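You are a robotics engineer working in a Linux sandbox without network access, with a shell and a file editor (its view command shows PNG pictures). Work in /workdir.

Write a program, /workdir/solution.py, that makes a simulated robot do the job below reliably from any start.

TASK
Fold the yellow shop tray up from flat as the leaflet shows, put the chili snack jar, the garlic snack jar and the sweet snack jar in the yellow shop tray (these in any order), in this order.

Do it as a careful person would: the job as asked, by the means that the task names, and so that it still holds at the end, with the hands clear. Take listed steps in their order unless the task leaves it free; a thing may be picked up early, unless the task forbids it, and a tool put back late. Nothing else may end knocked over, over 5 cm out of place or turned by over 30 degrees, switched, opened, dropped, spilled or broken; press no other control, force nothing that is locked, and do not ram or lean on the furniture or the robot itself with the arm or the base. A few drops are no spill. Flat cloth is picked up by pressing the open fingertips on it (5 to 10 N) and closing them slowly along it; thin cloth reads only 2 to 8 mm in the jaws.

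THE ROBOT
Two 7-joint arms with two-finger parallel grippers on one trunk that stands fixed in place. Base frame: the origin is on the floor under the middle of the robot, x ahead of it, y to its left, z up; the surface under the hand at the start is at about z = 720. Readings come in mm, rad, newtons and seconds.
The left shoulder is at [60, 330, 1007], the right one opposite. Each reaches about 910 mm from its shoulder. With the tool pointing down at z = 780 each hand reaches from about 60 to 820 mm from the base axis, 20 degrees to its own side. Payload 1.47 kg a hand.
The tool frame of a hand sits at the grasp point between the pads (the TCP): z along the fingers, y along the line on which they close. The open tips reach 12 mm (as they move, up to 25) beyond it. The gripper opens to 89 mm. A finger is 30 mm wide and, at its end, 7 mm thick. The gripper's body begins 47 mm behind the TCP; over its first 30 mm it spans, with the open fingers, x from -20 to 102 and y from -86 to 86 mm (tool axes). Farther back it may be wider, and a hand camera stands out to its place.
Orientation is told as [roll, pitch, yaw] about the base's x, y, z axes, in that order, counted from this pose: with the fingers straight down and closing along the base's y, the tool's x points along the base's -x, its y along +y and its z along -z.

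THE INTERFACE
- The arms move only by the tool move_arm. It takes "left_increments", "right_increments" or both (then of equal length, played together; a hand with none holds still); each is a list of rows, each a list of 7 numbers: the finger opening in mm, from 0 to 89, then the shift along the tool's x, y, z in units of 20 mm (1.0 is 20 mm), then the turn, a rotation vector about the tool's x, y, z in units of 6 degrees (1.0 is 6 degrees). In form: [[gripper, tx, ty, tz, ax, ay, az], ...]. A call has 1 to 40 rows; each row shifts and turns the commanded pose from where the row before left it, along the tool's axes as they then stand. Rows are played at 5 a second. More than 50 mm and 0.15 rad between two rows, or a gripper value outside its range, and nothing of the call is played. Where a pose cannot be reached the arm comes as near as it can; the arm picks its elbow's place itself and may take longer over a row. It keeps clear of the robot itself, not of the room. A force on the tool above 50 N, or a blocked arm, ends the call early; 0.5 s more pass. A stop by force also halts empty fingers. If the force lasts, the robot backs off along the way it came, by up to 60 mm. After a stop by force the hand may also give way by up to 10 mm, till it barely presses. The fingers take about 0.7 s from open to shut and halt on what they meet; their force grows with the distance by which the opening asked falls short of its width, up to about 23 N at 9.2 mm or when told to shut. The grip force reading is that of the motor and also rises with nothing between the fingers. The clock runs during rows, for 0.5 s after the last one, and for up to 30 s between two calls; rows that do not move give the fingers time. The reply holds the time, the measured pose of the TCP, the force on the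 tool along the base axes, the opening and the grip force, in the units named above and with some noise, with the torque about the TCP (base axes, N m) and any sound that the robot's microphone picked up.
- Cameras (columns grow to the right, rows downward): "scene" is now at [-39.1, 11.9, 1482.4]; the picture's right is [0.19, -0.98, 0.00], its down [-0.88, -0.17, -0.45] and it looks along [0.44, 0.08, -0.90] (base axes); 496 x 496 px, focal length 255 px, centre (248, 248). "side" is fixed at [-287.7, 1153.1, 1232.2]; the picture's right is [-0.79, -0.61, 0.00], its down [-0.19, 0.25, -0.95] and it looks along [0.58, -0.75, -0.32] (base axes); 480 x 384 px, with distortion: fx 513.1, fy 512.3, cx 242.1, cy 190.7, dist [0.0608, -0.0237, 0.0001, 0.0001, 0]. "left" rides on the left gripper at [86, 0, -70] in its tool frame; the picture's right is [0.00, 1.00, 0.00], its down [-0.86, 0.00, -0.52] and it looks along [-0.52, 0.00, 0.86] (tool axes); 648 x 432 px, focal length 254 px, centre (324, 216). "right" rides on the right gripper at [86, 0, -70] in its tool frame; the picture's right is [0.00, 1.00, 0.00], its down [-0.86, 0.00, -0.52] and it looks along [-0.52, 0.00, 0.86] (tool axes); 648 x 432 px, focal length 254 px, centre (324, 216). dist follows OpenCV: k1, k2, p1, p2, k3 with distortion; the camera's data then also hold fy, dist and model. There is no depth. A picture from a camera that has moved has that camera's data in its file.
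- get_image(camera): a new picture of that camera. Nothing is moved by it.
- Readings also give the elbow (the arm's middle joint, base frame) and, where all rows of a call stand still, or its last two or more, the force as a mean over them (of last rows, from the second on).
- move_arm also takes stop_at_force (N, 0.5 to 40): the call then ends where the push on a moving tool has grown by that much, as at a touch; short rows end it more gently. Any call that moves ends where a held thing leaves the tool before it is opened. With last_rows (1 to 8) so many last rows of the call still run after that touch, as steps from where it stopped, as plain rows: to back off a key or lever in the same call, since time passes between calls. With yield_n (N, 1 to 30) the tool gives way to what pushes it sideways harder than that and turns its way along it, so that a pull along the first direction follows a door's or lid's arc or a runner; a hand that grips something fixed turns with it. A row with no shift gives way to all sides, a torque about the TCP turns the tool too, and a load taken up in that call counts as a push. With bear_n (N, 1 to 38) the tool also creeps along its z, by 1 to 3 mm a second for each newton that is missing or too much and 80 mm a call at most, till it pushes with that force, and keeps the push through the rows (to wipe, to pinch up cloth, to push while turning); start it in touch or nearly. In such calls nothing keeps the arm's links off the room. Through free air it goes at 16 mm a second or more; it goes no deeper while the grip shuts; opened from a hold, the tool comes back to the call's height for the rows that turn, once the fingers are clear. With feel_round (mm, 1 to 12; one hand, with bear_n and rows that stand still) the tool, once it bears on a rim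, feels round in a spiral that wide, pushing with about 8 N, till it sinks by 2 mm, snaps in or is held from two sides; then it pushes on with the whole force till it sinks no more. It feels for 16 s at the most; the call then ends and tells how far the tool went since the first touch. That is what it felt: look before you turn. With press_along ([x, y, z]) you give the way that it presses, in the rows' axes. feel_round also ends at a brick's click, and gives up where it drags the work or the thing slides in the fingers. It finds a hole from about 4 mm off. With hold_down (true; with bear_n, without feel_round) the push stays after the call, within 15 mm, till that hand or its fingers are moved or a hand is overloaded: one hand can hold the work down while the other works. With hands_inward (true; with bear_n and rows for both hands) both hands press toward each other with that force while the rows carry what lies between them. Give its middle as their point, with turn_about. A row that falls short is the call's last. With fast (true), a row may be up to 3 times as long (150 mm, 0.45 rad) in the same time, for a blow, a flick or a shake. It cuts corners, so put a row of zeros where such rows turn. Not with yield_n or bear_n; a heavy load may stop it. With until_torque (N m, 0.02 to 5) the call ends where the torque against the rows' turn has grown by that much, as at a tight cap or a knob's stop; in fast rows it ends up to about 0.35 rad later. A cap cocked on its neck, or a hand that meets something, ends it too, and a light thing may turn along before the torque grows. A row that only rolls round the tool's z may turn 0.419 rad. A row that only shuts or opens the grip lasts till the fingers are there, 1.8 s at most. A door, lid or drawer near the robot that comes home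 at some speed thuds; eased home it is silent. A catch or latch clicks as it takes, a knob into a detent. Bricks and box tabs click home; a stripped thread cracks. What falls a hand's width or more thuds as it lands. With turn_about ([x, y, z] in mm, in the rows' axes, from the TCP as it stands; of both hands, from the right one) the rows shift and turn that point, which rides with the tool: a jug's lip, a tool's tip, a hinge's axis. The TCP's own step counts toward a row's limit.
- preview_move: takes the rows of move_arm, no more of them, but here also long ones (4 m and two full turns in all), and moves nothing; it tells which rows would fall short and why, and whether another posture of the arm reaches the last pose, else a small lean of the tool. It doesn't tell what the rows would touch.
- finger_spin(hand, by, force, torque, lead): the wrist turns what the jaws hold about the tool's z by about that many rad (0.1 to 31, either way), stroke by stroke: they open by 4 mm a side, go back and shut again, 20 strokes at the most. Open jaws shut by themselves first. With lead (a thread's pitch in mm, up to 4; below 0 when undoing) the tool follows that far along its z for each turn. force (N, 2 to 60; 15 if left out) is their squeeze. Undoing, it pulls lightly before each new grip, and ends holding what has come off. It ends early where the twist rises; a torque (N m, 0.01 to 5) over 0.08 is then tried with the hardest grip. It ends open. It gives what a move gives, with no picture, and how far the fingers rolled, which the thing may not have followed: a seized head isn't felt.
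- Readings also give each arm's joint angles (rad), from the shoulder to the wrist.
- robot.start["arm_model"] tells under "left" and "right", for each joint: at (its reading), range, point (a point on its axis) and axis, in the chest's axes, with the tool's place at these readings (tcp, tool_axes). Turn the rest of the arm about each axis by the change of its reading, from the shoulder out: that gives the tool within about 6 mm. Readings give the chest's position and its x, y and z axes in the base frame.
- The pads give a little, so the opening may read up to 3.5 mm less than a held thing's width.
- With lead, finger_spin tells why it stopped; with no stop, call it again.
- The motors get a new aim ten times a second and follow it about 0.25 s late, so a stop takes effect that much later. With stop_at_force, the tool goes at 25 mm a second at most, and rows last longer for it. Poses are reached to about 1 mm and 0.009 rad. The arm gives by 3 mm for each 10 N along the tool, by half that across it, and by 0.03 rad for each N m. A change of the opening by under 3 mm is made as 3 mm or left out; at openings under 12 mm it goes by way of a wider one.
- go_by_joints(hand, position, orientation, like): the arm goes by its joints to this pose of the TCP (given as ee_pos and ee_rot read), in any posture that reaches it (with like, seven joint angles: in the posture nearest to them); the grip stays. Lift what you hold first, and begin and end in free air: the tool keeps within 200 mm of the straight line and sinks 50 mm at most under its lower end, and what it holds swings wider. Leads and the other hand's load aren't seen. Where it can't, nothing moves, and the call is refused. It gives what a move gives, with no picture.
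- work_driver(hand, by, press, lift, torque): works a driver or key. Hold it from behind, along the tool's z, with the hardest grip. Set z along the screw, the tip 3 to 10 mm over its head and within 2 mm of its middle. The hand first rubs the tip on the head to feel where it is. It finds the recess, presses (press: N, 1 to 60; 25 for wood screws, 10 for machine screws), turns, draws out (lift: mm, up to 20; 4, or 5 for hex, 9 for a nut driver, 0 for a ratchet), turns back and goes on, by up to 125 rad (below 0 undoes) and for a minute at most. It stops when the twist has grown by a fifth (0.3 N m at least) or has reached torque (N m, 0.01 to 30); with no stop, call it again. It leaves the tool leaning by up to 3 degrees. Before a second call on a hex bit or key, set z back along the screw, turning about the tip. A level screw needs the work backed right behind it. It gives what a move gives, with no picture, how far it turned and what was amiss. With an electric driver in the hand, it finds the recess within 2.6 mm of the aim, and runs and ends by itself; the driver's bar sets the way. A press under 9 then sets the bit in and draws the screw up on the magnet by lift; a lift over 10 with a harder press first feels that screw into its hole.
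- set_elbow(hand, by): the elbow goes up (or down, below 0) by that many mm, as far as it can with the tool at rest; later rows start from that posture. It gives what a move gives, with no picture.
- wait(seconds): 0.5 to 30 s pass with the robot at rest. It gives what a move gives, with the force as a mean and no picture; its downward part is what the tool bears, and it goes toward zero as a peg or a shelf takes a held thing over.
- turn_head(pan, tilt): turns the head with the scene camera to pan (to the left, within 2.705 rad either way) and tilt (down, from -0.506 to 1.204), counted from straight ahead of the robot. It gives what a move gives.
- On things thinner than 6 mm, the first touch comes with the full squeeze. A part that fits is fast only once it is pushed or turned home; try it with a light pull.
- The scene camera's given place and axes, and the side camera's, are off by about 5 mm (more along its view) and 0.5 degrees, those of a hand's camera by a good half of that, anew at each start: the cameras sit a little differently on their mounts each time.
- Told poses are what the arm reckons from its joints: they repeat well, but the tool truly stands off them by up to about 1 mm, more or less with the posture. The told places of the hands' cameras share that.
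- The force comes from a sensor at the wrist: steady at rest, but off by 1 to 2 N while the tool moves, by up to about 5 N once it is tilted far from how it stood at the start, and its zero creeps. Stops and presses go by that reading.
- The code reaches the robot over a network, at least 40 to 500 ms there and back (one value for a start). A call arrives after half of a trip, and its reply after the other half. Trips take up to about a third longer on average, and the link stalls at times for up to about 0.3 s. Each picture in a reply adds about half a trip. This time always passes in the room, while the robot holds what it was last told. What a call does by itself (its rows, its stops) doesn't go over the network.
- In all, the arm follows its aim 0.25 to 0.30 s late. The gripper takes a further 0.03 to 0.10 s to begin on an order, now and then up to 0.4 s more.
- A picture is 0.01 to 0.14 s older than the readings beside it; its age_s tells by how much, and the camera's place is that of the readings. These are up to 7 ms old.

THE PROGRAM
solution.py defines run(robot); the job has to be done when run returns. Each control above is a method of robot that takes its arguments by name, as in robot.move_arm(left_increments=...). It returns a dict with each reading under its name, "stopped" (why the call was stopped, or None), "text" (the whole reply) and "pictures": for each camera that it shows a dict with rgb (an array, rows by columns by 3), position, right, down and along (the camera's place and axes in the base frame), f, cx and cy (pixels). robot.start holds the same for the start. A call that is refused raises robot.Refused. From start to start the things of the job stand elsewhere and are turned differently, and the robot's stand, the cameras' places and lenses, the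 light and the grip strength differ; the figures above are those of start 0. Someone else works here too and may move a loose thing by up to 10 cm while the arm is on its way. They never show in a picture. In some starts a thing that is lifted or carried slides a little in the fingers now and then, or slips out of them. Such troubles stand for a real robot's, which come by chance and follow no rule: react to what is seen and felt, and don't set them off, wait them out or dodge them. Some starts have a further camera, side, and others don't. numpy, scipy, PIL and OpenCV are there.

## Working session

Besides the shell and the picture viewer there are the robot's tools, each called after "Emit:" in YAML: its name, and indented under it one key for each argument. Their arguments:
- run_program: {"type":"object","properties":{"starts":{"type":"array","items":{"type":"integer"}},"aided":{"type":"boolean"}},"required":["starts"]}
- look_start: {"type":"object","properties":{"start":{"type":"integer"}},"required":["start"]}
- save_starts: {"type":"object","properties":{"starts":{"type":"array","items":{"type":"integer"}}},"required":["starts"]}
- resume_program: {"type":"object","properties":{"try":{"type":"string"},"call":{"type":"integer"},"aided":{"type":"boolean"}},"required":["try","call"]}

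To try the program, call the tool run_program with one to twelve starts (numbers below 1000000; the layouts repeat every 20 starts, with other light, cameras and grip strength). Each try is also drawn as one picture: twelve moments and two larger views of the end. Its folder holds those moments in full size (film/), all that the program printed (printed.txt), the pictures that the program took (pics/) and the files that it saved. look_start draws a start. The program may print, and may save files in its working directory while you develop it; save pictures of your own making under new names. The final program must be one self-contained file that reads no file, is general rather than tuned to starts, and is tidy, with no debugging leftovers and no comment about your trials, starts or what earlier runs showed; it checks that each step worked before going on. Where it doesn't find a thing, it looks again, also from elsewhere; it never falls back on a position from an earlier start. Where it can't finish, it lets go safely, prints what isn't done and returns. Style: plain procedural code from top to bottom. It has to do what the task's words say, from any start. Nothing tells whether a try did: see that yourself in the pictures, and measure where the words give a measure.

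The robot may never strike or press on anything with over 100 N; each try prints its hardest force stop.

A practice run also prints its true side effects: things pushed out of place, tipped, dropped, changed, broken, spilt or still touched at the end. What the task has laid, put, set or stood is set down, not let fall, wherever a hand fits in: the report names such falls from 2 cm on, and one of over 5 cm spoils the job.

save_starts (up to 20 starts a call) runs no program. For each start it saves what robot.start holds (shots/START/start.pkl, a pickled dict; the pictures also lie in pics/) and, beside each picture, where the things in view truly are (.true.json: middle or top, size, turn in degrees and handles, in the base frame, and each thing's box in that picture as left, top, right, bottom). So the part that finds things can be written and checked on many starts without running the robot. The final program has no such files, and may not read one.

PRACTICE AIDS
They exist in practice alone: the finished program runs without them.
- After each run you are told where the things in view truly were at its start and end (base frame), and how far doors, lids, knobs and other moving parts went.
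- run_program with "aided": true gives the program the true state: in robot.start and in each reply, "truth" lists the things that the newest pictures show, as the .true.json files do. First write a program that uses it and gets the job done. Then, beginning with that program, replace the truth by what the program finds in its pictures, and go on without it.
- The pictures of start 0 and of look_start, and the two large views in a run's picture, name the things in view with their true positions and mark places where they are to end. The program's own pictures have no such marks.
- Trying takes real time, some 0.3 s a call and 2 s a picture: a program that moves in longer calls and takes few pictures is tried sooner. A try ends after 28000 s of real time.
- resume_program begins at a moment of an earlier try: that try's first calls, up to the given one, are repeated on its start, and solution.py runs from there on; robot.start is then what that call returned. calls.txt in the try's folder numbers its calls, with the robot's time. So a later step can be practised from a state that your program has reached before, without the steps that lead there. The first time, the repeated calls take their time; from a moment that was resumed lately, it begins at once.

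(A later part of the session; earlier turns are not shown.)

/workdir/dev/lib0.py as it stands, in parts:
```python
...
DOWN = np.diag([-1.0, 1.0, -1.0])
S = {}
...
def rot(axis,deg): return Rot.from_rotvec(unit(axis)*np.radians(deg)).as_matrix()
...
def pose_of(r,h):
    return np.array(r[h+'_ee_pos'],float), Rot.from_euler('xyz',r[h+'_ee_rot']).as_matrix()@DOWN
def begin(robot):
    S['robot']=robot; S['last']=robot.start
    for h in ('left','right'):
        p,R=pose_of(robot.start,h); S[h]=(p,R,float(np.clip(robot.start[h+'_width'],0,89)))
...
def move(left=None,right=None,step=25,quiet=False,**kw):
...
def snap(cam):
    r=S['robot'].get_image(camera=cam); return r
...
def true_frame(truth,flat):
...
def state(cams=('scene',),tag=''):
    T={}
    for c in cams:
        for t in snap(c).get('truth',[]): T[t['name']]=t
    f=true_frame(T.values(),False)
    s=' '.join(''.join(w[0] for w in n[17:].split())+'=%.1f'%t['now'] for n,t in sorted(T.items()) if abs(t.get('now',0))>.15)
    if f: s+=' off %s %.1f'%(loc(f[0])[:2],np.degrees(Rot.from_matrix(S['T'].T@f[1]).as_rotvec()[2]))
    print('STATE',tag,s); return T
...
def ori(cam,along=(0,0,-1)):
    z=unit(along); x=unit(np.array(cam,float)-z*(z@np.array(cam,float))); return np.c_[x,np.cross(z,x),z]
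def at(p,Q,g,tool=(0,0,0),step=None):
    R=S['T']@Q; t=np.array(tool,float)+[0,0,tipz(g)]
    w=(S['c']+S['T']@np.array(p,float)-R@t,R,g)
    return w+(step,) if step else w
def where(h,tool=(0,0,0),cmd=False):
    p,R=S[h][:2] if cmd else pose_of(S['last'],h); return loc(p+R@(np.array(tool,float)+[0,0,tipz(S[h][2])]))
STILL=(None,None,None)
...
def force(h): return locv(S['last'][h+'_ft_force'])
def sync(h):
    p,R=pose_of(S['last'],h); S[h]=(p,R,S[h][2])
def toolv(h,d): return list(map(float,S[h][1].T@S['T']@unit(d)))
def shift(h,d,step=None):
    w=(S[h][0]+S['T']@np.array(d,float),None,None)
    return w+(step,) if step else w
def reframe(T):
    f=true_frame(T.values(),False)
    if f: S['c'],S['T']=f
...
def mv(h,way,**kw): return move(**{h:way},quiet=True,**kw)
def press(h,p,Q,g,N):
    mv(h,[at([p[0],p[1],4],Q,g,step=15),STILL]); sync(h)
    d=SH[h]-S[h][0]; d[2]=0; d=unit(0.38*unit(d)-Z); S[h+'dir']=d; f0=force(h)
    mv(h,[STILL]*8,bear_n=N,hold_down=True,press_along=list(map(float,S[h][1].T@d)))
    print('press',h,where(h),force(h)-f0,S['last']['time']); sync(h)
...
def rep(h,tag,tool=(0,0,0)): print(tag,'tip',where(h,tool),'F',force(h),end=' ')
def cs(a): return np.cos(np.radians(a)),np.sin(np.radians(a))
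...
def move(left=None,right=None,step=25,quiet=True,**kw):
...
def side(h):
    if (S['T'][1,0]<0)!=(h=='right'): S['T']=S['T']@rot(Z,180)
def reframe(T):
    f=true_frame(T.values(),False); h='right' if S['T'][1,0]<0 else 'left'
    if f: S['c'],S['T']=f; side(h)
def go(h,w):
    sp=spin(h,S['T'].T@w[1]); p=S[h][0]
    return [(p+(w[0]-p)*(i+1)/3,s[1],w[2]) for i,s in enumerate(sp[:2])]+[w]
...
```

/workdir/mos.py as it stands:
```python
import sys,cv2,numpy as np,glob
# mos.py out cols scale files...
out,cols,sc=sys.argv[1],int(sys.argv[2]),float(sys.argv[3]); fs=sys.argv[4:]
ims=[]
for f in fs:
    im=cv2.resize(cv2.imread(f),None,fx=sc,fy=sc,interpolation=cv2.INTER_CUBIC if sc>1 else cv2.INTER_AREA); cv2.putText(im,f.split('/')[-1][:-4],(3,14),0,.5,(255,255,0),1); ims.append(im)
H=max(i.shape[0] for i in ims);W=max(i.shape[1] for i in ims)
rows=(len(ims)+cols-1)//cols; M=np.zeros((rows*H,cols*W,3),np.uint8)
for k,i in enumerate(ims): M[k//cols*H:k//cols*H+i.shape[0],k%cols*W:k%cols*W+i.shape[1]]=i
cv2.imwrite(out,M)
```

Emit:
run_program:
  starts: [1]
  aided: true

```text
start 1: the program ran to its end; ended at 116 s after 52 calls; force stops 0; side effects: shop tray is still touched; shop tray right side is still touched; picture: runs/021_start1/film.png
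truly, at the start (base frame, mm): yellow shop tray middle [503.0, 183.0, 721.0], turned -84.0 degrees; chili snack jar middle [553.0, -129.0, 758.0], turned -83.0 degrees; yellow shop tray inside top [507.0, 183.0, 723.0], turned -84.0 degrees; garlic snack jar middle [466.0, -139.0, 758.0], turned -83.0 degrees; sweet snack jar middle [378.0, -150.0, 758.0], turned -83.0 degrees; jar board middle [466.0, -139.0, 726.0], turned -83.0 degrees; yellow shop tray right inner wall middle [522.0, -11.0, 721.0], turned to -0.0 degrees (shut 90.0, open 0.0); yellow shop tray right wall top middle [519.0, 19.0, 721.0], turned to -0.0 degrees (shut 90.0, open 0.0); yellow shop tray front wall middle [421.0, 175.0, 721.0], turned to -0.0 degrees (shut 90.0, open 0.0); yellow shop tray right front ear middle [435.0, 46.0, 721.0], turned to 0.0 degrees (shut 90.0, open 0.0); yellow shop tray left front ear middle [409.0, 304.0, 721.0], turned to -0.0 degrees (shut 90.0, open 0.0); yellow shop tray right outer wall middle [516.0, 48.0, 721.0], turned to 0.0 degrees (shut 90.0, open 0.0); yellow shop tray left outer wall middle [490.0, 317.0, 721.0], turned to 0.0 degrees (shut 90.0, open 0.0); yellow shop tray left wall top middle [487.0, 347.0, 721.0], turned to -0.0 degrees (shut 90.0, open 0.0); yellow shop tray back wall middle [586.0, 191.0, 721.0], turned to -0.0 degrees (shut 90.0, open 0.0); yellow shop tray left inner wall middle [485.0, 376.0, 721.0], turned to -0.0 degrees (shut 90.0, open 0.0)
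truly, at the end (base frame, mm): yellow shop tray middle [411.0, 206.0, 722.0], turned -84.0 degrees; chili snack jar middle [553.0, -129.0, 758.0], turned -83.0 degrees; yellow shop tray inside top [415.0, 206.0, 723.0], turned -84.0 degrees; garlic snack jar middle [466.0, -139.0, 758.0], turned -83.0 degrees; sweet snack jar middle [378.0, -150.0, 758.0], turned -83.0 degrees; yellow shop tray right back ear middle [487.0, 84.0, 746.0], turned to -0.4 degrees (shut 90.0, open 0.0); yellow shop tray right outer wall middle [426.0, 72.0, 721.0], turned to -0.0 degrees (shut 90.0, open 0.0); yellow shop tray right wall top middle [430.0, 42.0, 721.0], turned to 0.4 degrees (shut 90.0, open 0.0); yellow shop tray right front ear middle [345.0, 68.0, 722.0], turned to 0.0 degrees (shut 90.0, open 0.0); yellow shop tray front wall middle [329.0, 196.0, 721.0], turned to -0.0 degrees (shut 90.0, open 0.0); yellow shop tray right inner wall middle [433.0, 13.0, 722.0], turned to -0.0 degrees (shut 90.0, open 0.0); yellow shop tray back wall middle [472.0, 213.0, 748.0], turned to 79.8 degrees (shut 90.0, open 0.0); yellow shop tray left front ear middle [315.0, 325.0, 722.0], turned to 0.0 degrees (shut 90.0, open 0.0); yellow shop tray left outer wall middle [396.0, 340.0, 722.0], turned to 0.0 degrees (shut 90.0, open 0.0); yellow shop tray left back ear middle [457.0, 341.0, 746.0], turned to -0.4 degrees (shut 90.0, open 0.0); jar board middle [466.0, -139.0, 726.0], turned -83.0 degrees
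truly, parts that move: yellow shop tray right inner wall turns from 90 (shut) to 0 (open) degrees: -0 at the start, -0 to -0 on the way, -0 at the end; yellow shop tray right wall top turns from 90 (shut) to 0 (open) degrees: -0 at the start, -0 to 0.4 on the way, 0.4 at the end; yellow shop tray front wall turns from 90 (shut) to 0 (open) degrees: -0 at the start, -0 to 14.3 on the way, -0 at the end; yellow shop tray right front ear turns from 90 (shut) to 0 (open) degrees: 0 at the start, -0.1 to 0.1 on the way, 0 at the end; yellow shop tray left front ear turns from 90 (shut) to 0 (open) degrees: -0 at the start, -0 to -0 on the way, 0 at the end; yellow shop tray right outer wall turns from 90 (shut) to 0 (open) degrees: 0 at the start, 0 to 0.1 on the way, -0 at the end; yellow shop tray left outer wall turns from 90 (shut) to 0 (open) degrees: 0 at the start, 0 to 0.2 on the way, 0 at the end; yellow shop tray left wall top turns from 90 (shut) to 0 (open) degrees: -0 at the start, -0 to -0 on the way, 0 at the end
[0.7 0.9 2.9] [-2.  -3.5 12.3]
[ -35.7 -101.1    0.4] [1.2 3.  9.5]
  NOTE ['stopped in row 3 (left hand): the held thing left the tool; the commanded pose is now the measured one']
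STATE   off [ 8.1 12. ] -0.5
press right [ 99.6 -46.1   2.7] [ 3.6 -3.3 35.8] 25.0
STATE   off [-0.2  0. ] 0.0
table tip [ 89.1 115.3   0.7] F [-0.2  0.1  0.3] [ 41.2 119.3   0.9]
in tip [ 88.5 109.5   2.7] F [0.2 8.4 0.1] 29.7
one tip [ 88.2 108.3  11.3] F [ 0.3  8.7 -2. ] STATE  bw=8.7 fw=0.9 off [-0.2 -0.2] 0.3
two tip [ 39.5 108.6   1.1] F [-1.8  9.5 -1.7] STATE  bw=8.3 fw=1.0 off [-0.3 -1. ] 0.5
30 tip [ 63.6 102.4  20.1] F [-0.4  9.4 -1.9] STATE  bw=26.6 fw=1.8 low=0.2 off [-0.3 -1. ] 0.5
133 tip [64.1 24.8 36.2] F [0.  5.7 0.7] STATE  bw=134.1 fw=0.4 off [-0.3 -1. ] 0.5
[-0.1  5.6  0.7]
[-0.1  5.5  0.8]
[-0.1  5.5  0.9]
STATE  bw=79.9 fw=0.2 lbe=-0.4 rbe=-0.4 rwt=0.2 off [-0.7 -0.7] 0.2
release [100.3 -46.4   2.9] [ 0.2 -0.1 19.2]
release [100.4 -46.1   3.2] [-1.   1.9  7.5]
release [100.7 -46.5   3.2] [-0.1  1.1  3.6]
release [100.8 -46.6   3.3] [-0.7  0.2  2.4]
STATE  bw=79.9 fw=0.2 lbe=-0.4 rbe=-0.4 rwt=0.2 off [ 0.  -1.2] 0.2
press right [100.2  36.2   2.6] [ 1.8 -3.6 36.1] 99.1
STATE  bw=79.9 fw=0.2 lbe=-0.4 rbe=-0.4 rwt=0.3 off [0.  0.2] 0.2
table tip [  89.6 -115.6    0.4] F [0.  0.2 0.4] [  41.8 -119.8    0.2]
  NOTE ["left hand out of reach, approached as far as the arm can: row 3 (row 3: the arm would meet the robot's body; short by 0.0 mm and 0.0 rad)"]
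in tip [  89.6 -109.6    0.2] F [ 1.8 -8.9  2.1] 104.1
one tip [  87.4 -108.7    8. ] F [ -2.3 -10.7   7.9] STATE  bw=79.9 fw=0.3 lbe=-0.4 rbe=-0.4 rwt=0.3 off [-0.4  0.3] -0.1
  NOTE ['left hand out of reach, approached as far as the arm can: row 9 (row 9: the arm would meet the other arm; short by 1.0 mm and 0.052 rad)']
two tip [  41.4 -108.7    0.4] F [-0.9 -9.   4.1] STATE  bw=79.9 lbe=-0.4 rbe=-0.4 rwt=0.4 off [-0.5  0.9] -0.2
30 tip [  62.8 -106.3   15.2] F [-1.  -8.4 -2.5] STATE  bw=79.8 fw=14.3 lbe=-0.4 rbe=-0.4 rwt=0.4 off [-1.4  4.2] -1.5
133 tip [ 73.  -26.2  35.4] F [-0.7 -0.6  0.7] STATE  bw=79.8 lbe=-0.4 rbe=-0.4 rwt=0.4 off [-1.4  4.2] -1.5
```

```bash
cd /workdir && ls runs/021_start1/film; python3 mos.py v/a.png 2 1.5 $(ls runs/021_start1/film/* | sed -n '4p;6p;11,12p'); cat runs/021_start1/calls.txt | tail -22; head -c 900 runs/021_start1/pics/$(ls runs/021_start1/pics | grep json | tail -1)
```

```text
00_0s.png
01_5s.png
02_18s.png
03_25s.png
04_41s.png
05_52s.png
06_73s.png
07_80s.png
08_92s.png
09_99s.png
10_116s.png
11_116s.png
31 82.3 s move_arm
32 83.3 s move_arm
33 84.4 s move_arm
34 86.2 s move_arm
35 86.5 s get_image
36 86.8 s get_image
37 92.3 s move_arm
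38 95.1 s move_arm
39 96.9 s move_arm
40 99.1 s move_arm
41 99.2 s get_image
42 100.7 s move_arm
43 102.1 s move_arm
44 104.1 s move_arm
45 106.1 s move_arm
46 106.3 s get_image
47 109.2 s move_arm
48 109.3 s get_image
49 110.8 s move_arm
50 110.9 s get_image
51 116.0 s move_arm
52 116.0 s get_image
{"position": [262.5, 123.7, 802.3], "right": [-0.0398, 0.9992, -0.0032], "down": [0.5978, 0.0264, 0.8012], "along": [0.8006, 0.03, -0.5984], "f": 254.4, "cx": 324.0, "cy": 216.0, "age_s": 0.093}
```

View /workdir/v/a.png

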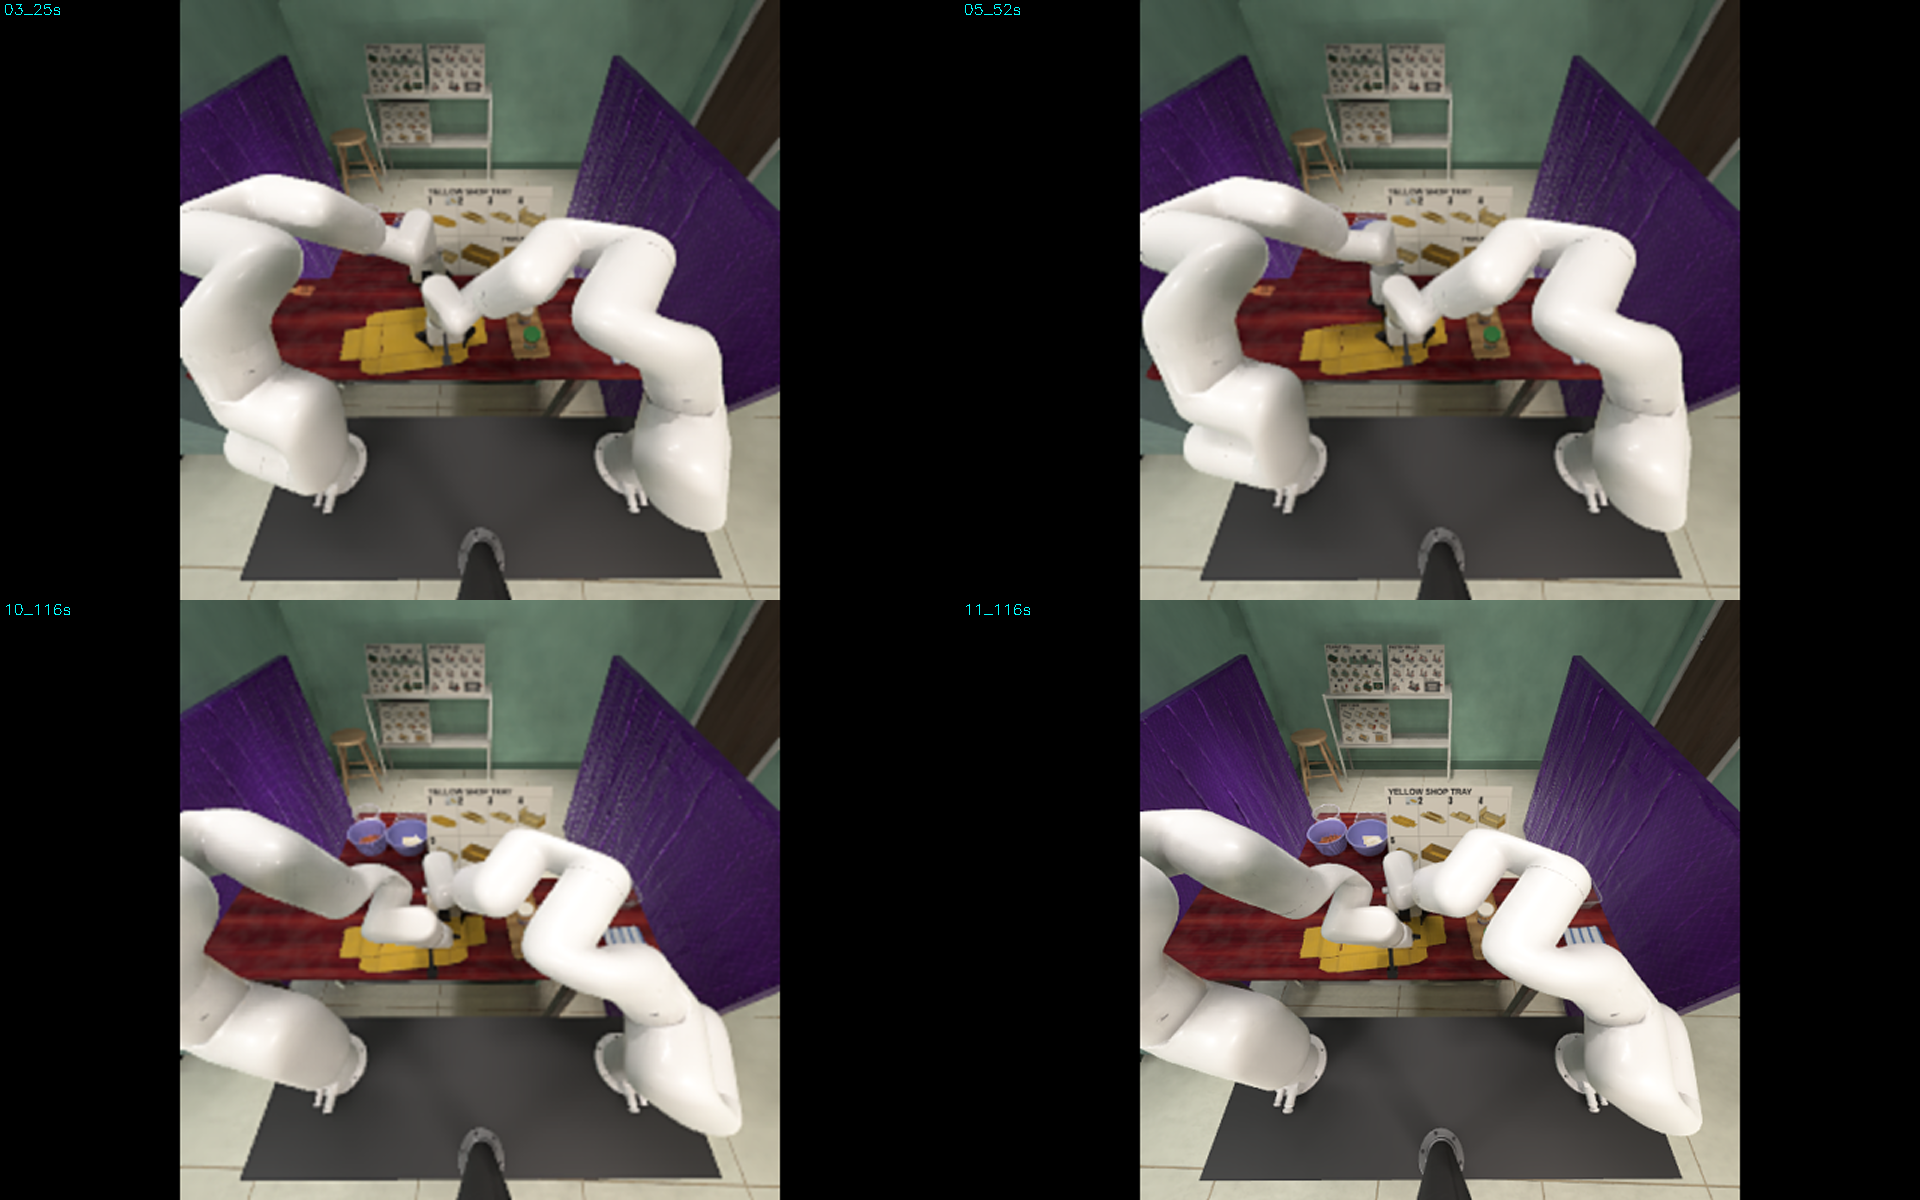

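```bash
cd /workdir && ls runs/021_start1/pics | grep png; python3 mos.py v/a.png 3 1 $(ls runs/021_start1/pics/*.png | tail -12)
```

```text
000_left.png
000_right.png
000_scene.png
000_side.png
009_left.png
016_right.png
022_left.png
024_left.png
026_left.png
029_left.png
037_left.png
046_right.png
047_left.png
054_right.png
060_left.png
062_left.png
064_left.png
067_left.png
```

View /workdir/v/a.png

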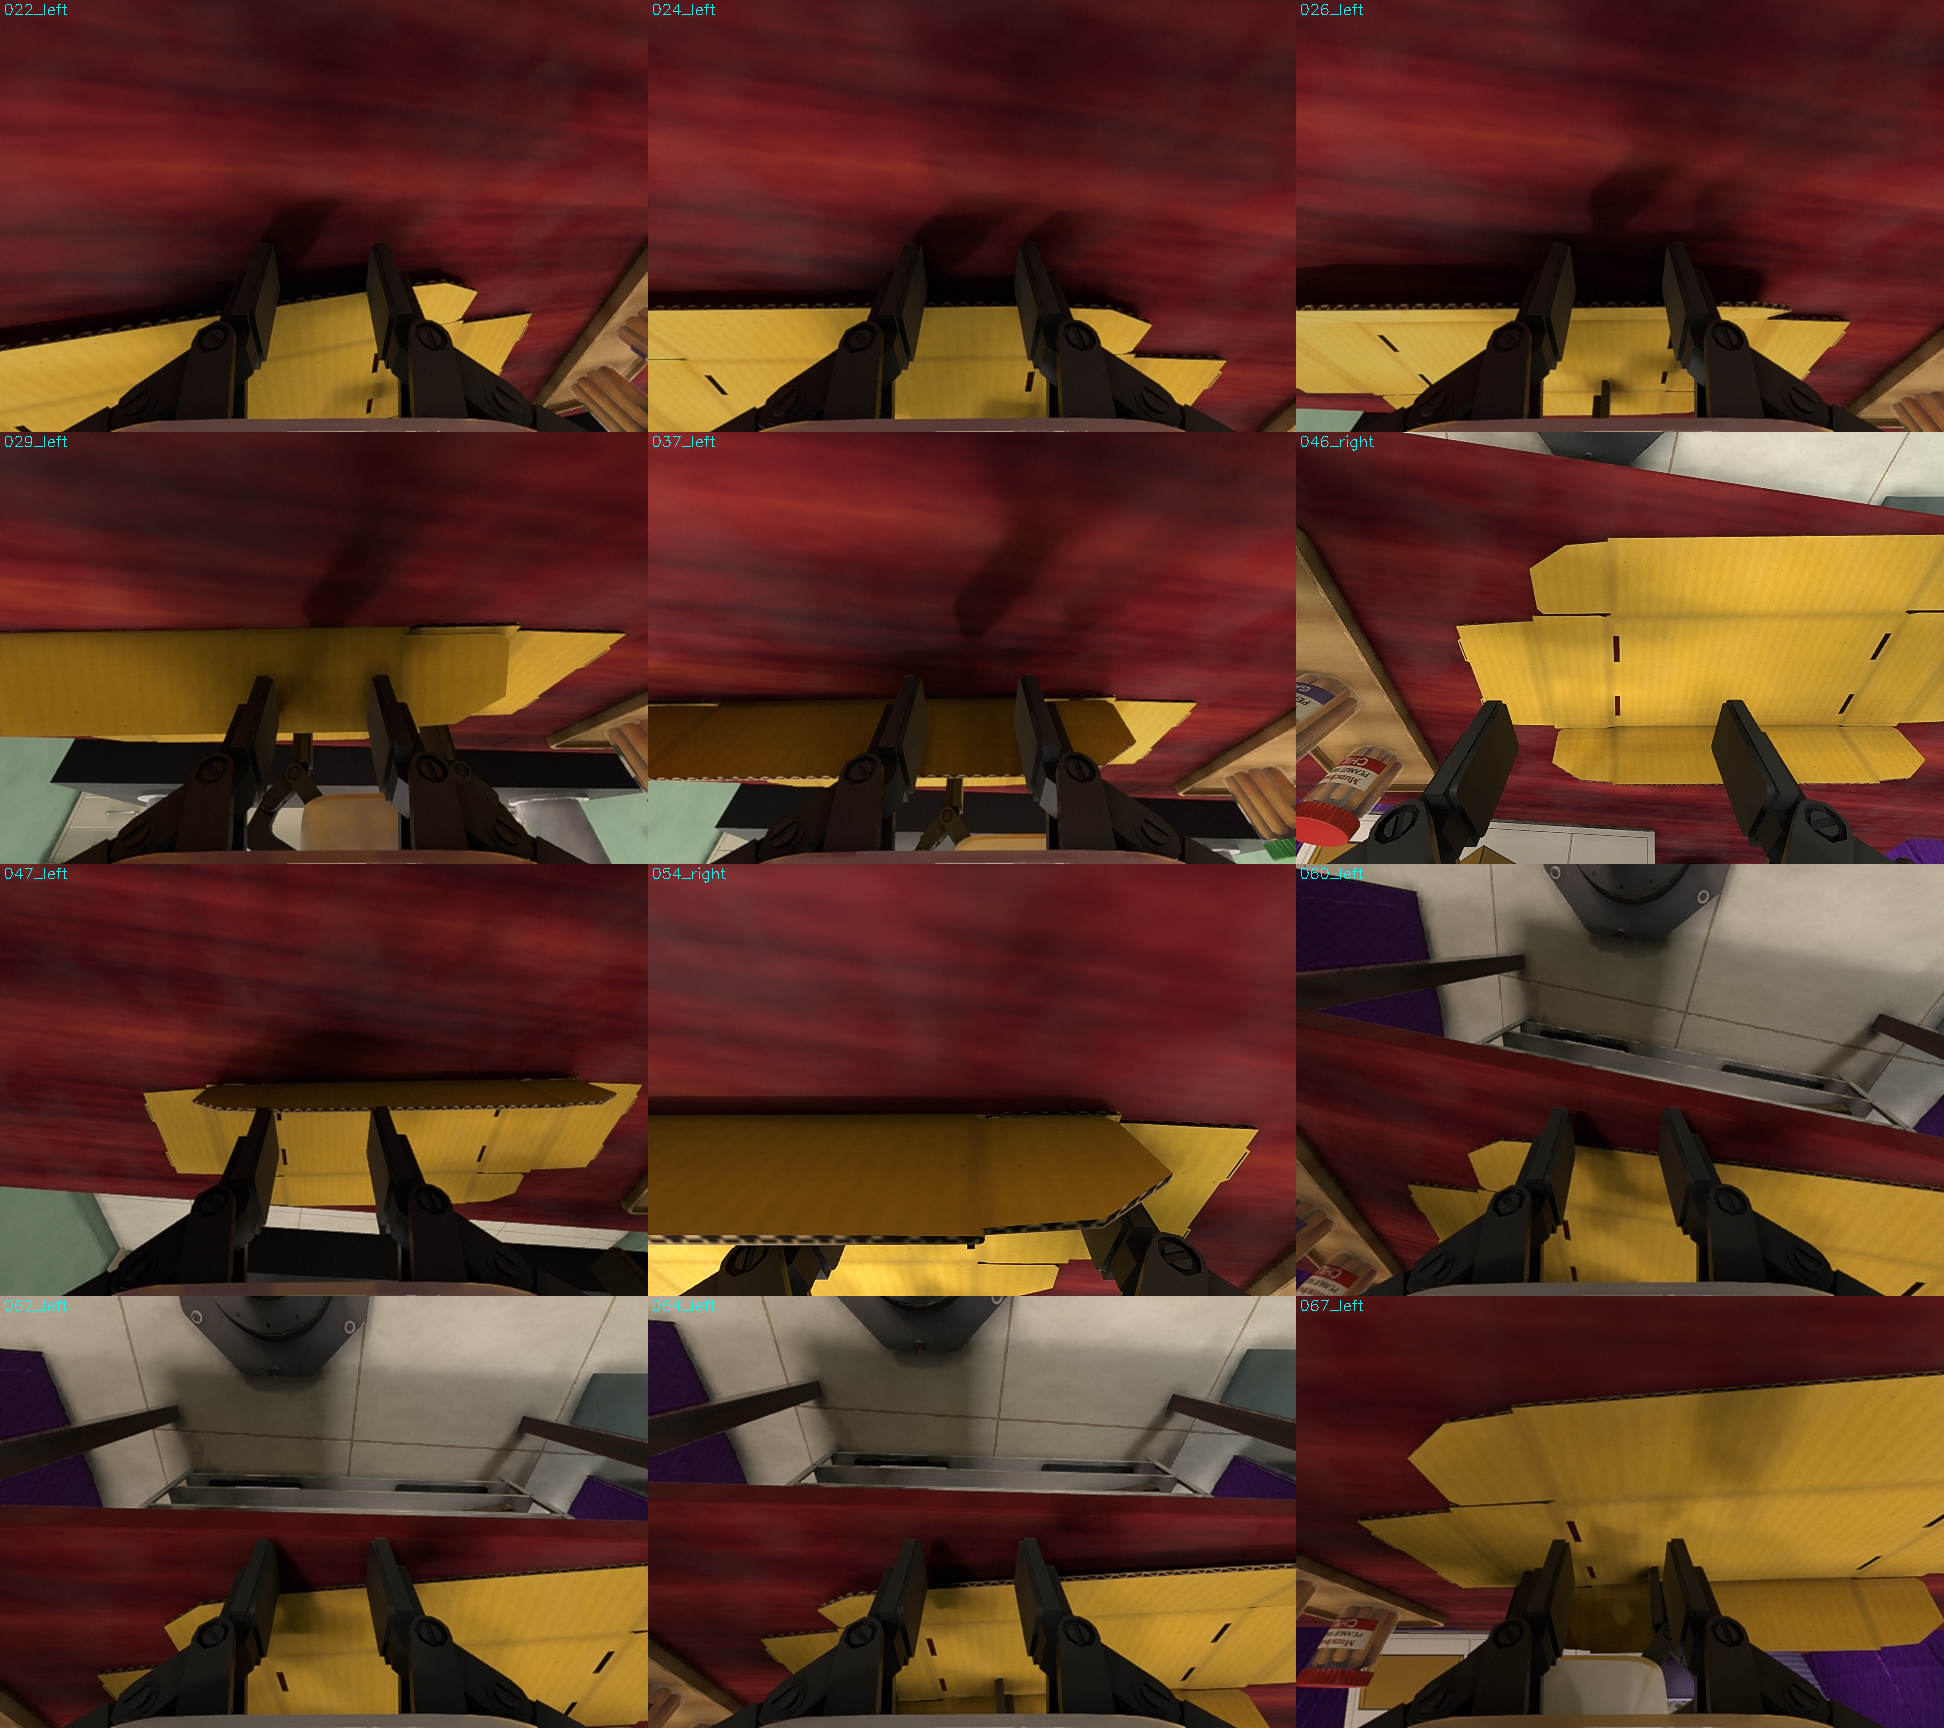

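```bash
cd /workdir && cat >> dev/lib0.py <<'E'
def drag(x,y,yaw=0):
    h='left'; Q=ori(-Y); side('right')
    move(left=go(h,at([0,0,100],Q,89)),right=go('right',at([260,0,160],Q,89)) if where('right')[2]<200 else None); mv(h,[at([0,0,4],Q,89,step=15),STILL]); sync(h)
    mv(h,[STILL]*3,bear_n=10); print(where(h),force(h))
    p=S[h][0]
    mv(h,[([p[0],max(y,p[1]),p[2]],None,None,12),([x,y,p[2]],rot(Z,yaw)@DOWN,None,12),STILL],bear_n=10); print(where(h),force(h))
    mv(h,[shift(h,[0,0,90],15),STILL]); sync(h)
    S['c']=np.array([x,y,720.]); S['T']=rot(Z,yaw-90)
    reframe(state(('left',)))
def ang(n,cam):
    for t in snap(cam)['truth']:
        if t['name']=='yellow shop tray '+n: return t['now']
E
cat > dev/e19.py <<'E'
def run(robot):
    begin(robot)
    S['c'],S['T']=true_frame(snap('left')['truth'],False)
    drag(440,210,-22)
    h,o='left','right'; s=-1; u=65; g=44; Q0=ori(s*Y); tool=(-15,0,0); one=(-15,24*s,0); hp=(100,36)
    move(**{o:go(o,at([170,0,110],ori(-s*Y),89)),h:go(h,at([-90,0,110],Q0,g))})
    move(**{o:[at([*hp,70],ori(-s*Y),89)],h:[at([0,s*120,90],Q0,g,tool),at([u,s*120,50],Q0,g,tool)]})
    press(o,hp,ori(-s*Y),89,32); reframe(state((h,)))
    for yaw,pitch in ((5,2),(0,2),(2.5,2),(5,0),(2.5,0),(0,0),(2.5,-2),(10,0),(2.5,6)):
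        Qa=rot(Z,-yaw*s)@rot(X,pitch*s)@Q0
        mv(h,[shift(h,[0,12*s,0]),STILL]); sync(h)
        mv(h,[at([u+24,s*114,4],Qa,g,one,20),STILL]); sync(h)
        mv(h,[shift(h,[0,0,-9],1)],stop_at_force=1.5)
        mv(h,[STILL]*4,bear_n=4.5,press_along=toolv(h,-s*Y)); print(yaw,pitch,where(h,one)[1:],force(h)[1:],end=' | ')
        for k in range(6):
            mv(h,[shift(h,[0,.1*k,2.5],1.3)]); a=ang('front wall',h); print('%.1f:%.1f(%.1f,%.1f)'%(where(h,one)[2],a,*force(h)[1:]),end=' ')
            if k>1 and a<2: break
        print()
E
cat dev/lib0.py dev/e19.py > solution.py
```

```text
(no output)
```

Emit:
resume_program:
  try: "021_start1"
  call: 36
  aided: true

```text
start 1: the program ran to its end; ended at 199 s after 109 calls; force stops 0; side effects: shop tray is still touched; shop tray right side is still touched; picture: runs/022_start1/film.png
truly, at the start (base frame, mm): yellow shop tray middle [503.0, 183.0, 721.0], turned -84.0 degrees; chili snack jar middle [553.0, -129.0, 758.0], turned -83.0 degrees; yellow shop tray inside top [507.0, 183.0, 723.0], turned -84.0 degrees; garlic snack jar middle [466.0, -139.0, 758.0], turned -83.0 degrees; sweet snack jar middle [378.0, -150.0, 758.0], turned -83.0 degrees; jar board middle [466.0, -139.0, 726.0], turned -83.0 degrees; yellow shop tray right inner wall middle [522.0, -11.0, 721.0], turned to -0.0 degrees (shut 90.0, open 0.0); yellow shop tray right wall top middle [519.0, 19.0, 721.0], turned to -0.0 degrees (shut 90.0, open 0.0); yellow shop tray front wall middle [421.0, 175.0, 721.0], turned to -0.0 degrees (shut 90.0, open 0.0); yellow shop tray right front ear middle [435.0, 46.0, 721.0], turned to 0.0 degrees (shut 90.0, open 0.0); yellow shop tray left front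 ear middle [409.0, 304.0, 721.0], turned to -0.0 degrees (shut 90.0, open 0.0); yellow shop tray right outer wall middle [516.0, 48.0, 721.0], turned to 0.0 degrees (shut 90.0, open 0.0); yellow shop tray left outer wall middle [490.0, 317.0, 721.0], turned to 0.0 degrees (shut 90.0, open 0.0); yellow shop tray left wall top middle [487.0, 347.0, 721.0], turned to -0.0 degrees (shut 90.0, open 0.0); yellow shop tray back wall middle [586.0, 191.0, 721.0], turned to -0.0 degrees (shut 90.0, open 0.0); yellow shop tray left inner wall middle [485.0, 376.0, 721.0], turned to -0.0 degrees (shut 90.0, open 0.0)
truly, at the end (base frame, mm): yellow shop tray middle [420.0, 211.0, 721.0], turned -87.0 degrees; chili snack jar middle [553.0, -129.0, 758.0], turned -83.0 degrees; yellow shop tray inside top [424.0, 212.0, 723.0], turned -87.0 degrees; garlic snack jar middle [466.0, -139.0, 758.0], turned -83.0 degrees; sweet snack jar middle [378.0, -150.0, 758.0], turned -83.0 degrees; yellow shop tray right back ear middle [489.0, 85.0, 746.0], turned to -0.3 degrees (shut 90.0, open 0.0); yellow shop tray right outer wall middle [427.0, 77.0, 721.0], turned to -0.0 degrees (shut 90.0, open 0.0); yellow shop tray right wall top middle [429.0, 47.0, 721.0], turned to 0.3 degrees (shut 90.0, open 0.0); yellow shop tray right front ear middle [345.0, 78.0, 722.0], turned to 0.0 degrees (shut 90.0, open 0.0); yellow shop tray front wall middle [337.0, 207.0, 722.0], turned to 0.6 degrees (shut 90.0, open 0.0); yellow shop tray right inner wall middle [430.0, 18.0, 722.0], turned to -0.0 degrees (shut 90.0, open 0.0); yellow shop tray back wall middle [482.0, 215.0, 748.0], turned to 78.1 degrees (shut 90.0, open 0.0); yellow shop tray left front ear middle [332.0, 337.0, 722.0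], turned to 0.0 degrees (shut 90.0, open 0.0); yellow shop tray left back ear middle [475.0, 344.0, 746.0], turned to -0.4 degrees (shut 90.0, open 0.0); yellow shop tray left outer wall middle [413.0, 346.0, 722.0], turned to 0.0 degrees (shut 90.0, open 0.0); jar board middle [466.0, -139.0, 726.0], turned -83.0 degrees
truly, parts that move: yellow shop tray right inner wall turns from 90 (shut) to 0 (open) degrees: -0 at the start, -0 to -0 on the way, -0 at the end; yellow shop tray right wall top turns from 90 (shut) to 0 (open) degrees: -0 at the start, -0 to 0.3 on the way, 0.3 at the end; yellow shop tray front wall turns from 90 (shut) to 0 (open) degrees: -0 at the start, -0 to 6.2 on the way, 0.6 at the end; yellow shop tray right front ear turns from 90 (shut) to 0 (open) degrees: 0 at the start, -0.1 to 0.1 on the way, 0 at the end; yellow shop tray left front ear turns from 90 (shut) to 0 (open) degrees: -0 at the start, -0 to -0 on the way, 0 at the end; yellow shop tray right outer wall turns from 90 (shut) to 0 (open) degrees: 0 at the start, 0 to 0.1 on the way, -0 at the end; yellow shop tray left outer wall turns from 90 (shut) to 0 (open) degrees: 0 at the start, 0 to 0.2 on the way, 0 at the end; yellow shop tray left wall top turns from 90 (shut) to 0 (open) degrees: -0 at the start, -0 to -0 on the way, 0 at the end
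[ 0.9 -0.6  3. ] [-2.2 -3.4 11.1]
[-1.4 34.   2.2] [-0.3 -2.1 10.4]
  NOTE ['stopped in row 3 (left hand): the held thing left the tool; the commanded pose is now the measured one']
STATE  bw=78.1 fw=0.2 lbe=-0.4 rbe=-0.4 rwt=0.2 off [  6.8 -19.5] 24.9
press right [99.6 37.   2.6] [ 2.6 -2.7 34.1] 113.5
STATE  bw=78.1 fw=0.2 lbe=-0.4 rbe=-0.4 rwt=0.3 off [0.  0.2] 0.0
5 2 [-109.7    0.4] [-4.4  1.6] | 2.1:1.6(-4.5,-0.9) 4.3:4.3(-4.3,-1.8) 6.8:6.2(-3.8,-1.8) 10.4:0.5(0.1,-0.1) 
0 2 [-109.5    0.4] [-2.6  3.6] | 2.2:2.4(-1.9,-0.9) 4.3:1.2(0.1,-0.1) 7.0:1.2(0.2,0.0) 
2.5 2 [-109.4    0.1] [-3.   0.3] | 1.7:2.9(-3.0,-1.1) 4.6:4.4(-2.6,-1.6) 7.8:0.8(-0.1,-0.2) 
5 0 [-109.2    0.3] [-3.6 -0.1] | 2.1:2.3(-2.6,-1.4) 4.3:3.8(-2.5,-1.2) 8.0:0.9(0.0,-0.1) 
2.5 0 [-109.3    0.2] [-3.   1.1] | 2.3:2.9(-2.6,-0.7) 4.3:4.0(-2.8,-0.8) 7.8:0.9(0.0,0.1) 
0 0 [-108.7    0.2] [-5.9  3.1] | 1.9:2.7(-4.1,-1.1) 3.7:4.4(-4.3,-1.7) 6.3:5.5(-3.6,-1.6) 9.4:0.7(-0.2,0.0) 
2.5 -2 [-109.     0.9] [-4.8  1.5] | 2.5:1.9(-4.3,-0.5) 5.0:4.6(-4.0,-1.4) 8.7:0.7(-0.5,0.9) 
10 0 [-109.3    0.2] [-5.2  3. ] | 2.2:2.5(-2.7,-0.8) 4.5:4.0(-2.8,-0.8) 7.3:0.8(0.5,-0.2) 
2.5 6 [-109.3    0.1] [-4.9  1.1] | 1.5:2.0(-3.1,-1.2) 4.7:3.9(-2.4,-0.7) 6.6:6.1(-3.4,-2.2) 10.1:0.6(0.1,-0.2)
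```

```bash
cd /workdir && cat >> dev/lib0.py <<'E'
def drag(x,y,yaw=-90):
    h='left'; Q=ori(X); side('right')
    for k in range(3):
        mv(h,go(h,at([-165,0,60],Q,89))+[at([-165,0,4],Q,89,step=15),STILL]); sync(h)
        mv(h,[STILL]*3,bear_n=10); print(where(h),force(h))
        w=where(h,cmd=True)[2]; c=S['c']; a=np.degrees(np.arctan2(S['T'][1,0],S['T'][0,0])); way=[]
        n=int(max(np.hypot(x-c[0],y-c[1])/10,abs(yaw-a)/1.5))+2
        for t in np.linspace(0,1,n+1)[1:]:
            S['c']=np.array([c[0]+(x-c[0])*t,c[1]+(y-c[1])*(min(1,2*t) if y>c[1] else t),720.]); S['T']=rot(Z,a+(yaw-a)*t); way.append(at([-165,0,w],Q,89))
        mv(h,way+[STILL],bear_n=10); print(where(h),force(h))
        mv(h,[shift(h,[0,0,60],15),STILL]); sync(h)
        reframe(state(('left',)))
        if np.hypot(x-S['c'][0],y-S['c'][1])<12 and abs(np.degrees(np.arctan2(S['T'][1,0],S['T'][0,0]))-yaw)<4: break
def wall(s,N=10,wait=30,top=135):
    h,o='left','right'; side('right')
    u=20; g=44; Q=rot(X,1*s)@ori(s*Y); tool=(-15,0,0); one=(-15,24*s,0); two=(-15,-24*s,0); hp=(100,-46 if s>0 else 36)
    move(**{o:go(o,at([170,0,110],ori(-s*Y),89)),h:go(h,at([-90,0,110],Q,g))})
    move(**{o:[at([*hp,70],ori(-s*Y),89)],h:[at([0,s*120,90],Q,g,tool),at([u,s*120,50],Q,g,tool)]})
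    press(o,hp,ori(-s*Y),89,36); reframe(state((h,)))
    Qa=rot(Z,-5*s)@Q; Qr=rot(Y,-10)@Q
    mv(h,[at([u+24,s*115,4],Qa,g,one,20),STILL]); sync(h)
    mv(h,[shift(h,[0,0,-9],1)],stop_at_force=1.5); rep(h,'table',one); print(where(h,two)); w0=where(h,one)[2]
    mv(h,[STILL]*4,bear_n=N,press_along=toolv(h,-s*Y)); rep(h,'in',one); print(S['last']['time'])
    mv(h,[shift(h,[0,0,3.5],2)]); S[h]=(pose_of(S['last'],h)[0],)+S[h][1:]; rep(h,'up',one); print()
    e=where(h,one,True); a=np.r_[e[0],e[1]-.8*s,w0+10.5]; b=a+rot(Y,-10)@np.array([-48,0,0])
    mv(h,[at(a,rot(Z,-5*s)@Qr,g,one,2),at(a,Qr,g,one,1.5),at(b,rot(Z,6*s)@Qr,g,two,1.5),at(b,rot(Z,6*s)@Q,g,two,3),at(b,Q,g,two,2)]); rep(h,'two',two); state((h,))
    def edge(a,r=53): c,n=cs(a); return [u,e[1]+s*(r*c+1.5*n-53),1.5+r*n-1.5*c]
    def wp(a):
        R=rot(X,-s*np.clip((a-20)*.5,0,24))@Q
        return at(edge(a),R,g,(-15,0,-8),6) if a<=70 else at(edge(a,44),R,g,tool,6)
    mv(h,[wp(a) for a in (15,20,25,30)]); rep(h,'30',tool); state((h,))
    mv(h,[wp(a) for a in np.linspace(40,top,10)]+[STILL]*2); rep(h,top,tool); state((h,))
    if np.linalg.norm(force(h))<4: raise SystemExit
    S['last']=S['robot'].wait(seconds=wait)
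    mv(h,[wp(a) for a in np.linspace(top,50,7)]+[STILL]*2); state((h,))
    mv(h,[shift(h,[0,s*5,40]),at([-60,s*90,100],Q,g),STILL]); sync(h); release(o,90); reframe(state((o,h)))
def release(h,up=30):
    for i in range(3):
        f=force(h)
        if f[2]<5: break
        mv(h,[shift(h,[.35*f[0],.35*f[1],0]-S['T'].T@S[h+'dir']*(.42*f[2]+1),4)])
    mv(h,[shift(h,[0,0,5],3),shift(h,[0,0,up],20),STILL]); sync(h)
E
cat > dev/e17.py <<'E'
def run(robot):
    begin(robot)
    S['c'],S['T']=true_frame(robot.start['truth'],True)
    j=[t for t in robot.start['truth'] if t['name']=='garlic snack jar'][0]['centre']
    drag(max(j[0]-70,370),j[1]+345)
    wall(1,wait=10)
    wall(-1,wait=2)
    robot.wait(seconds=20); state(('left','right'))
E
cat dev/lib0.py dev/e17.py > solution.py
```

```text
(no output)
```

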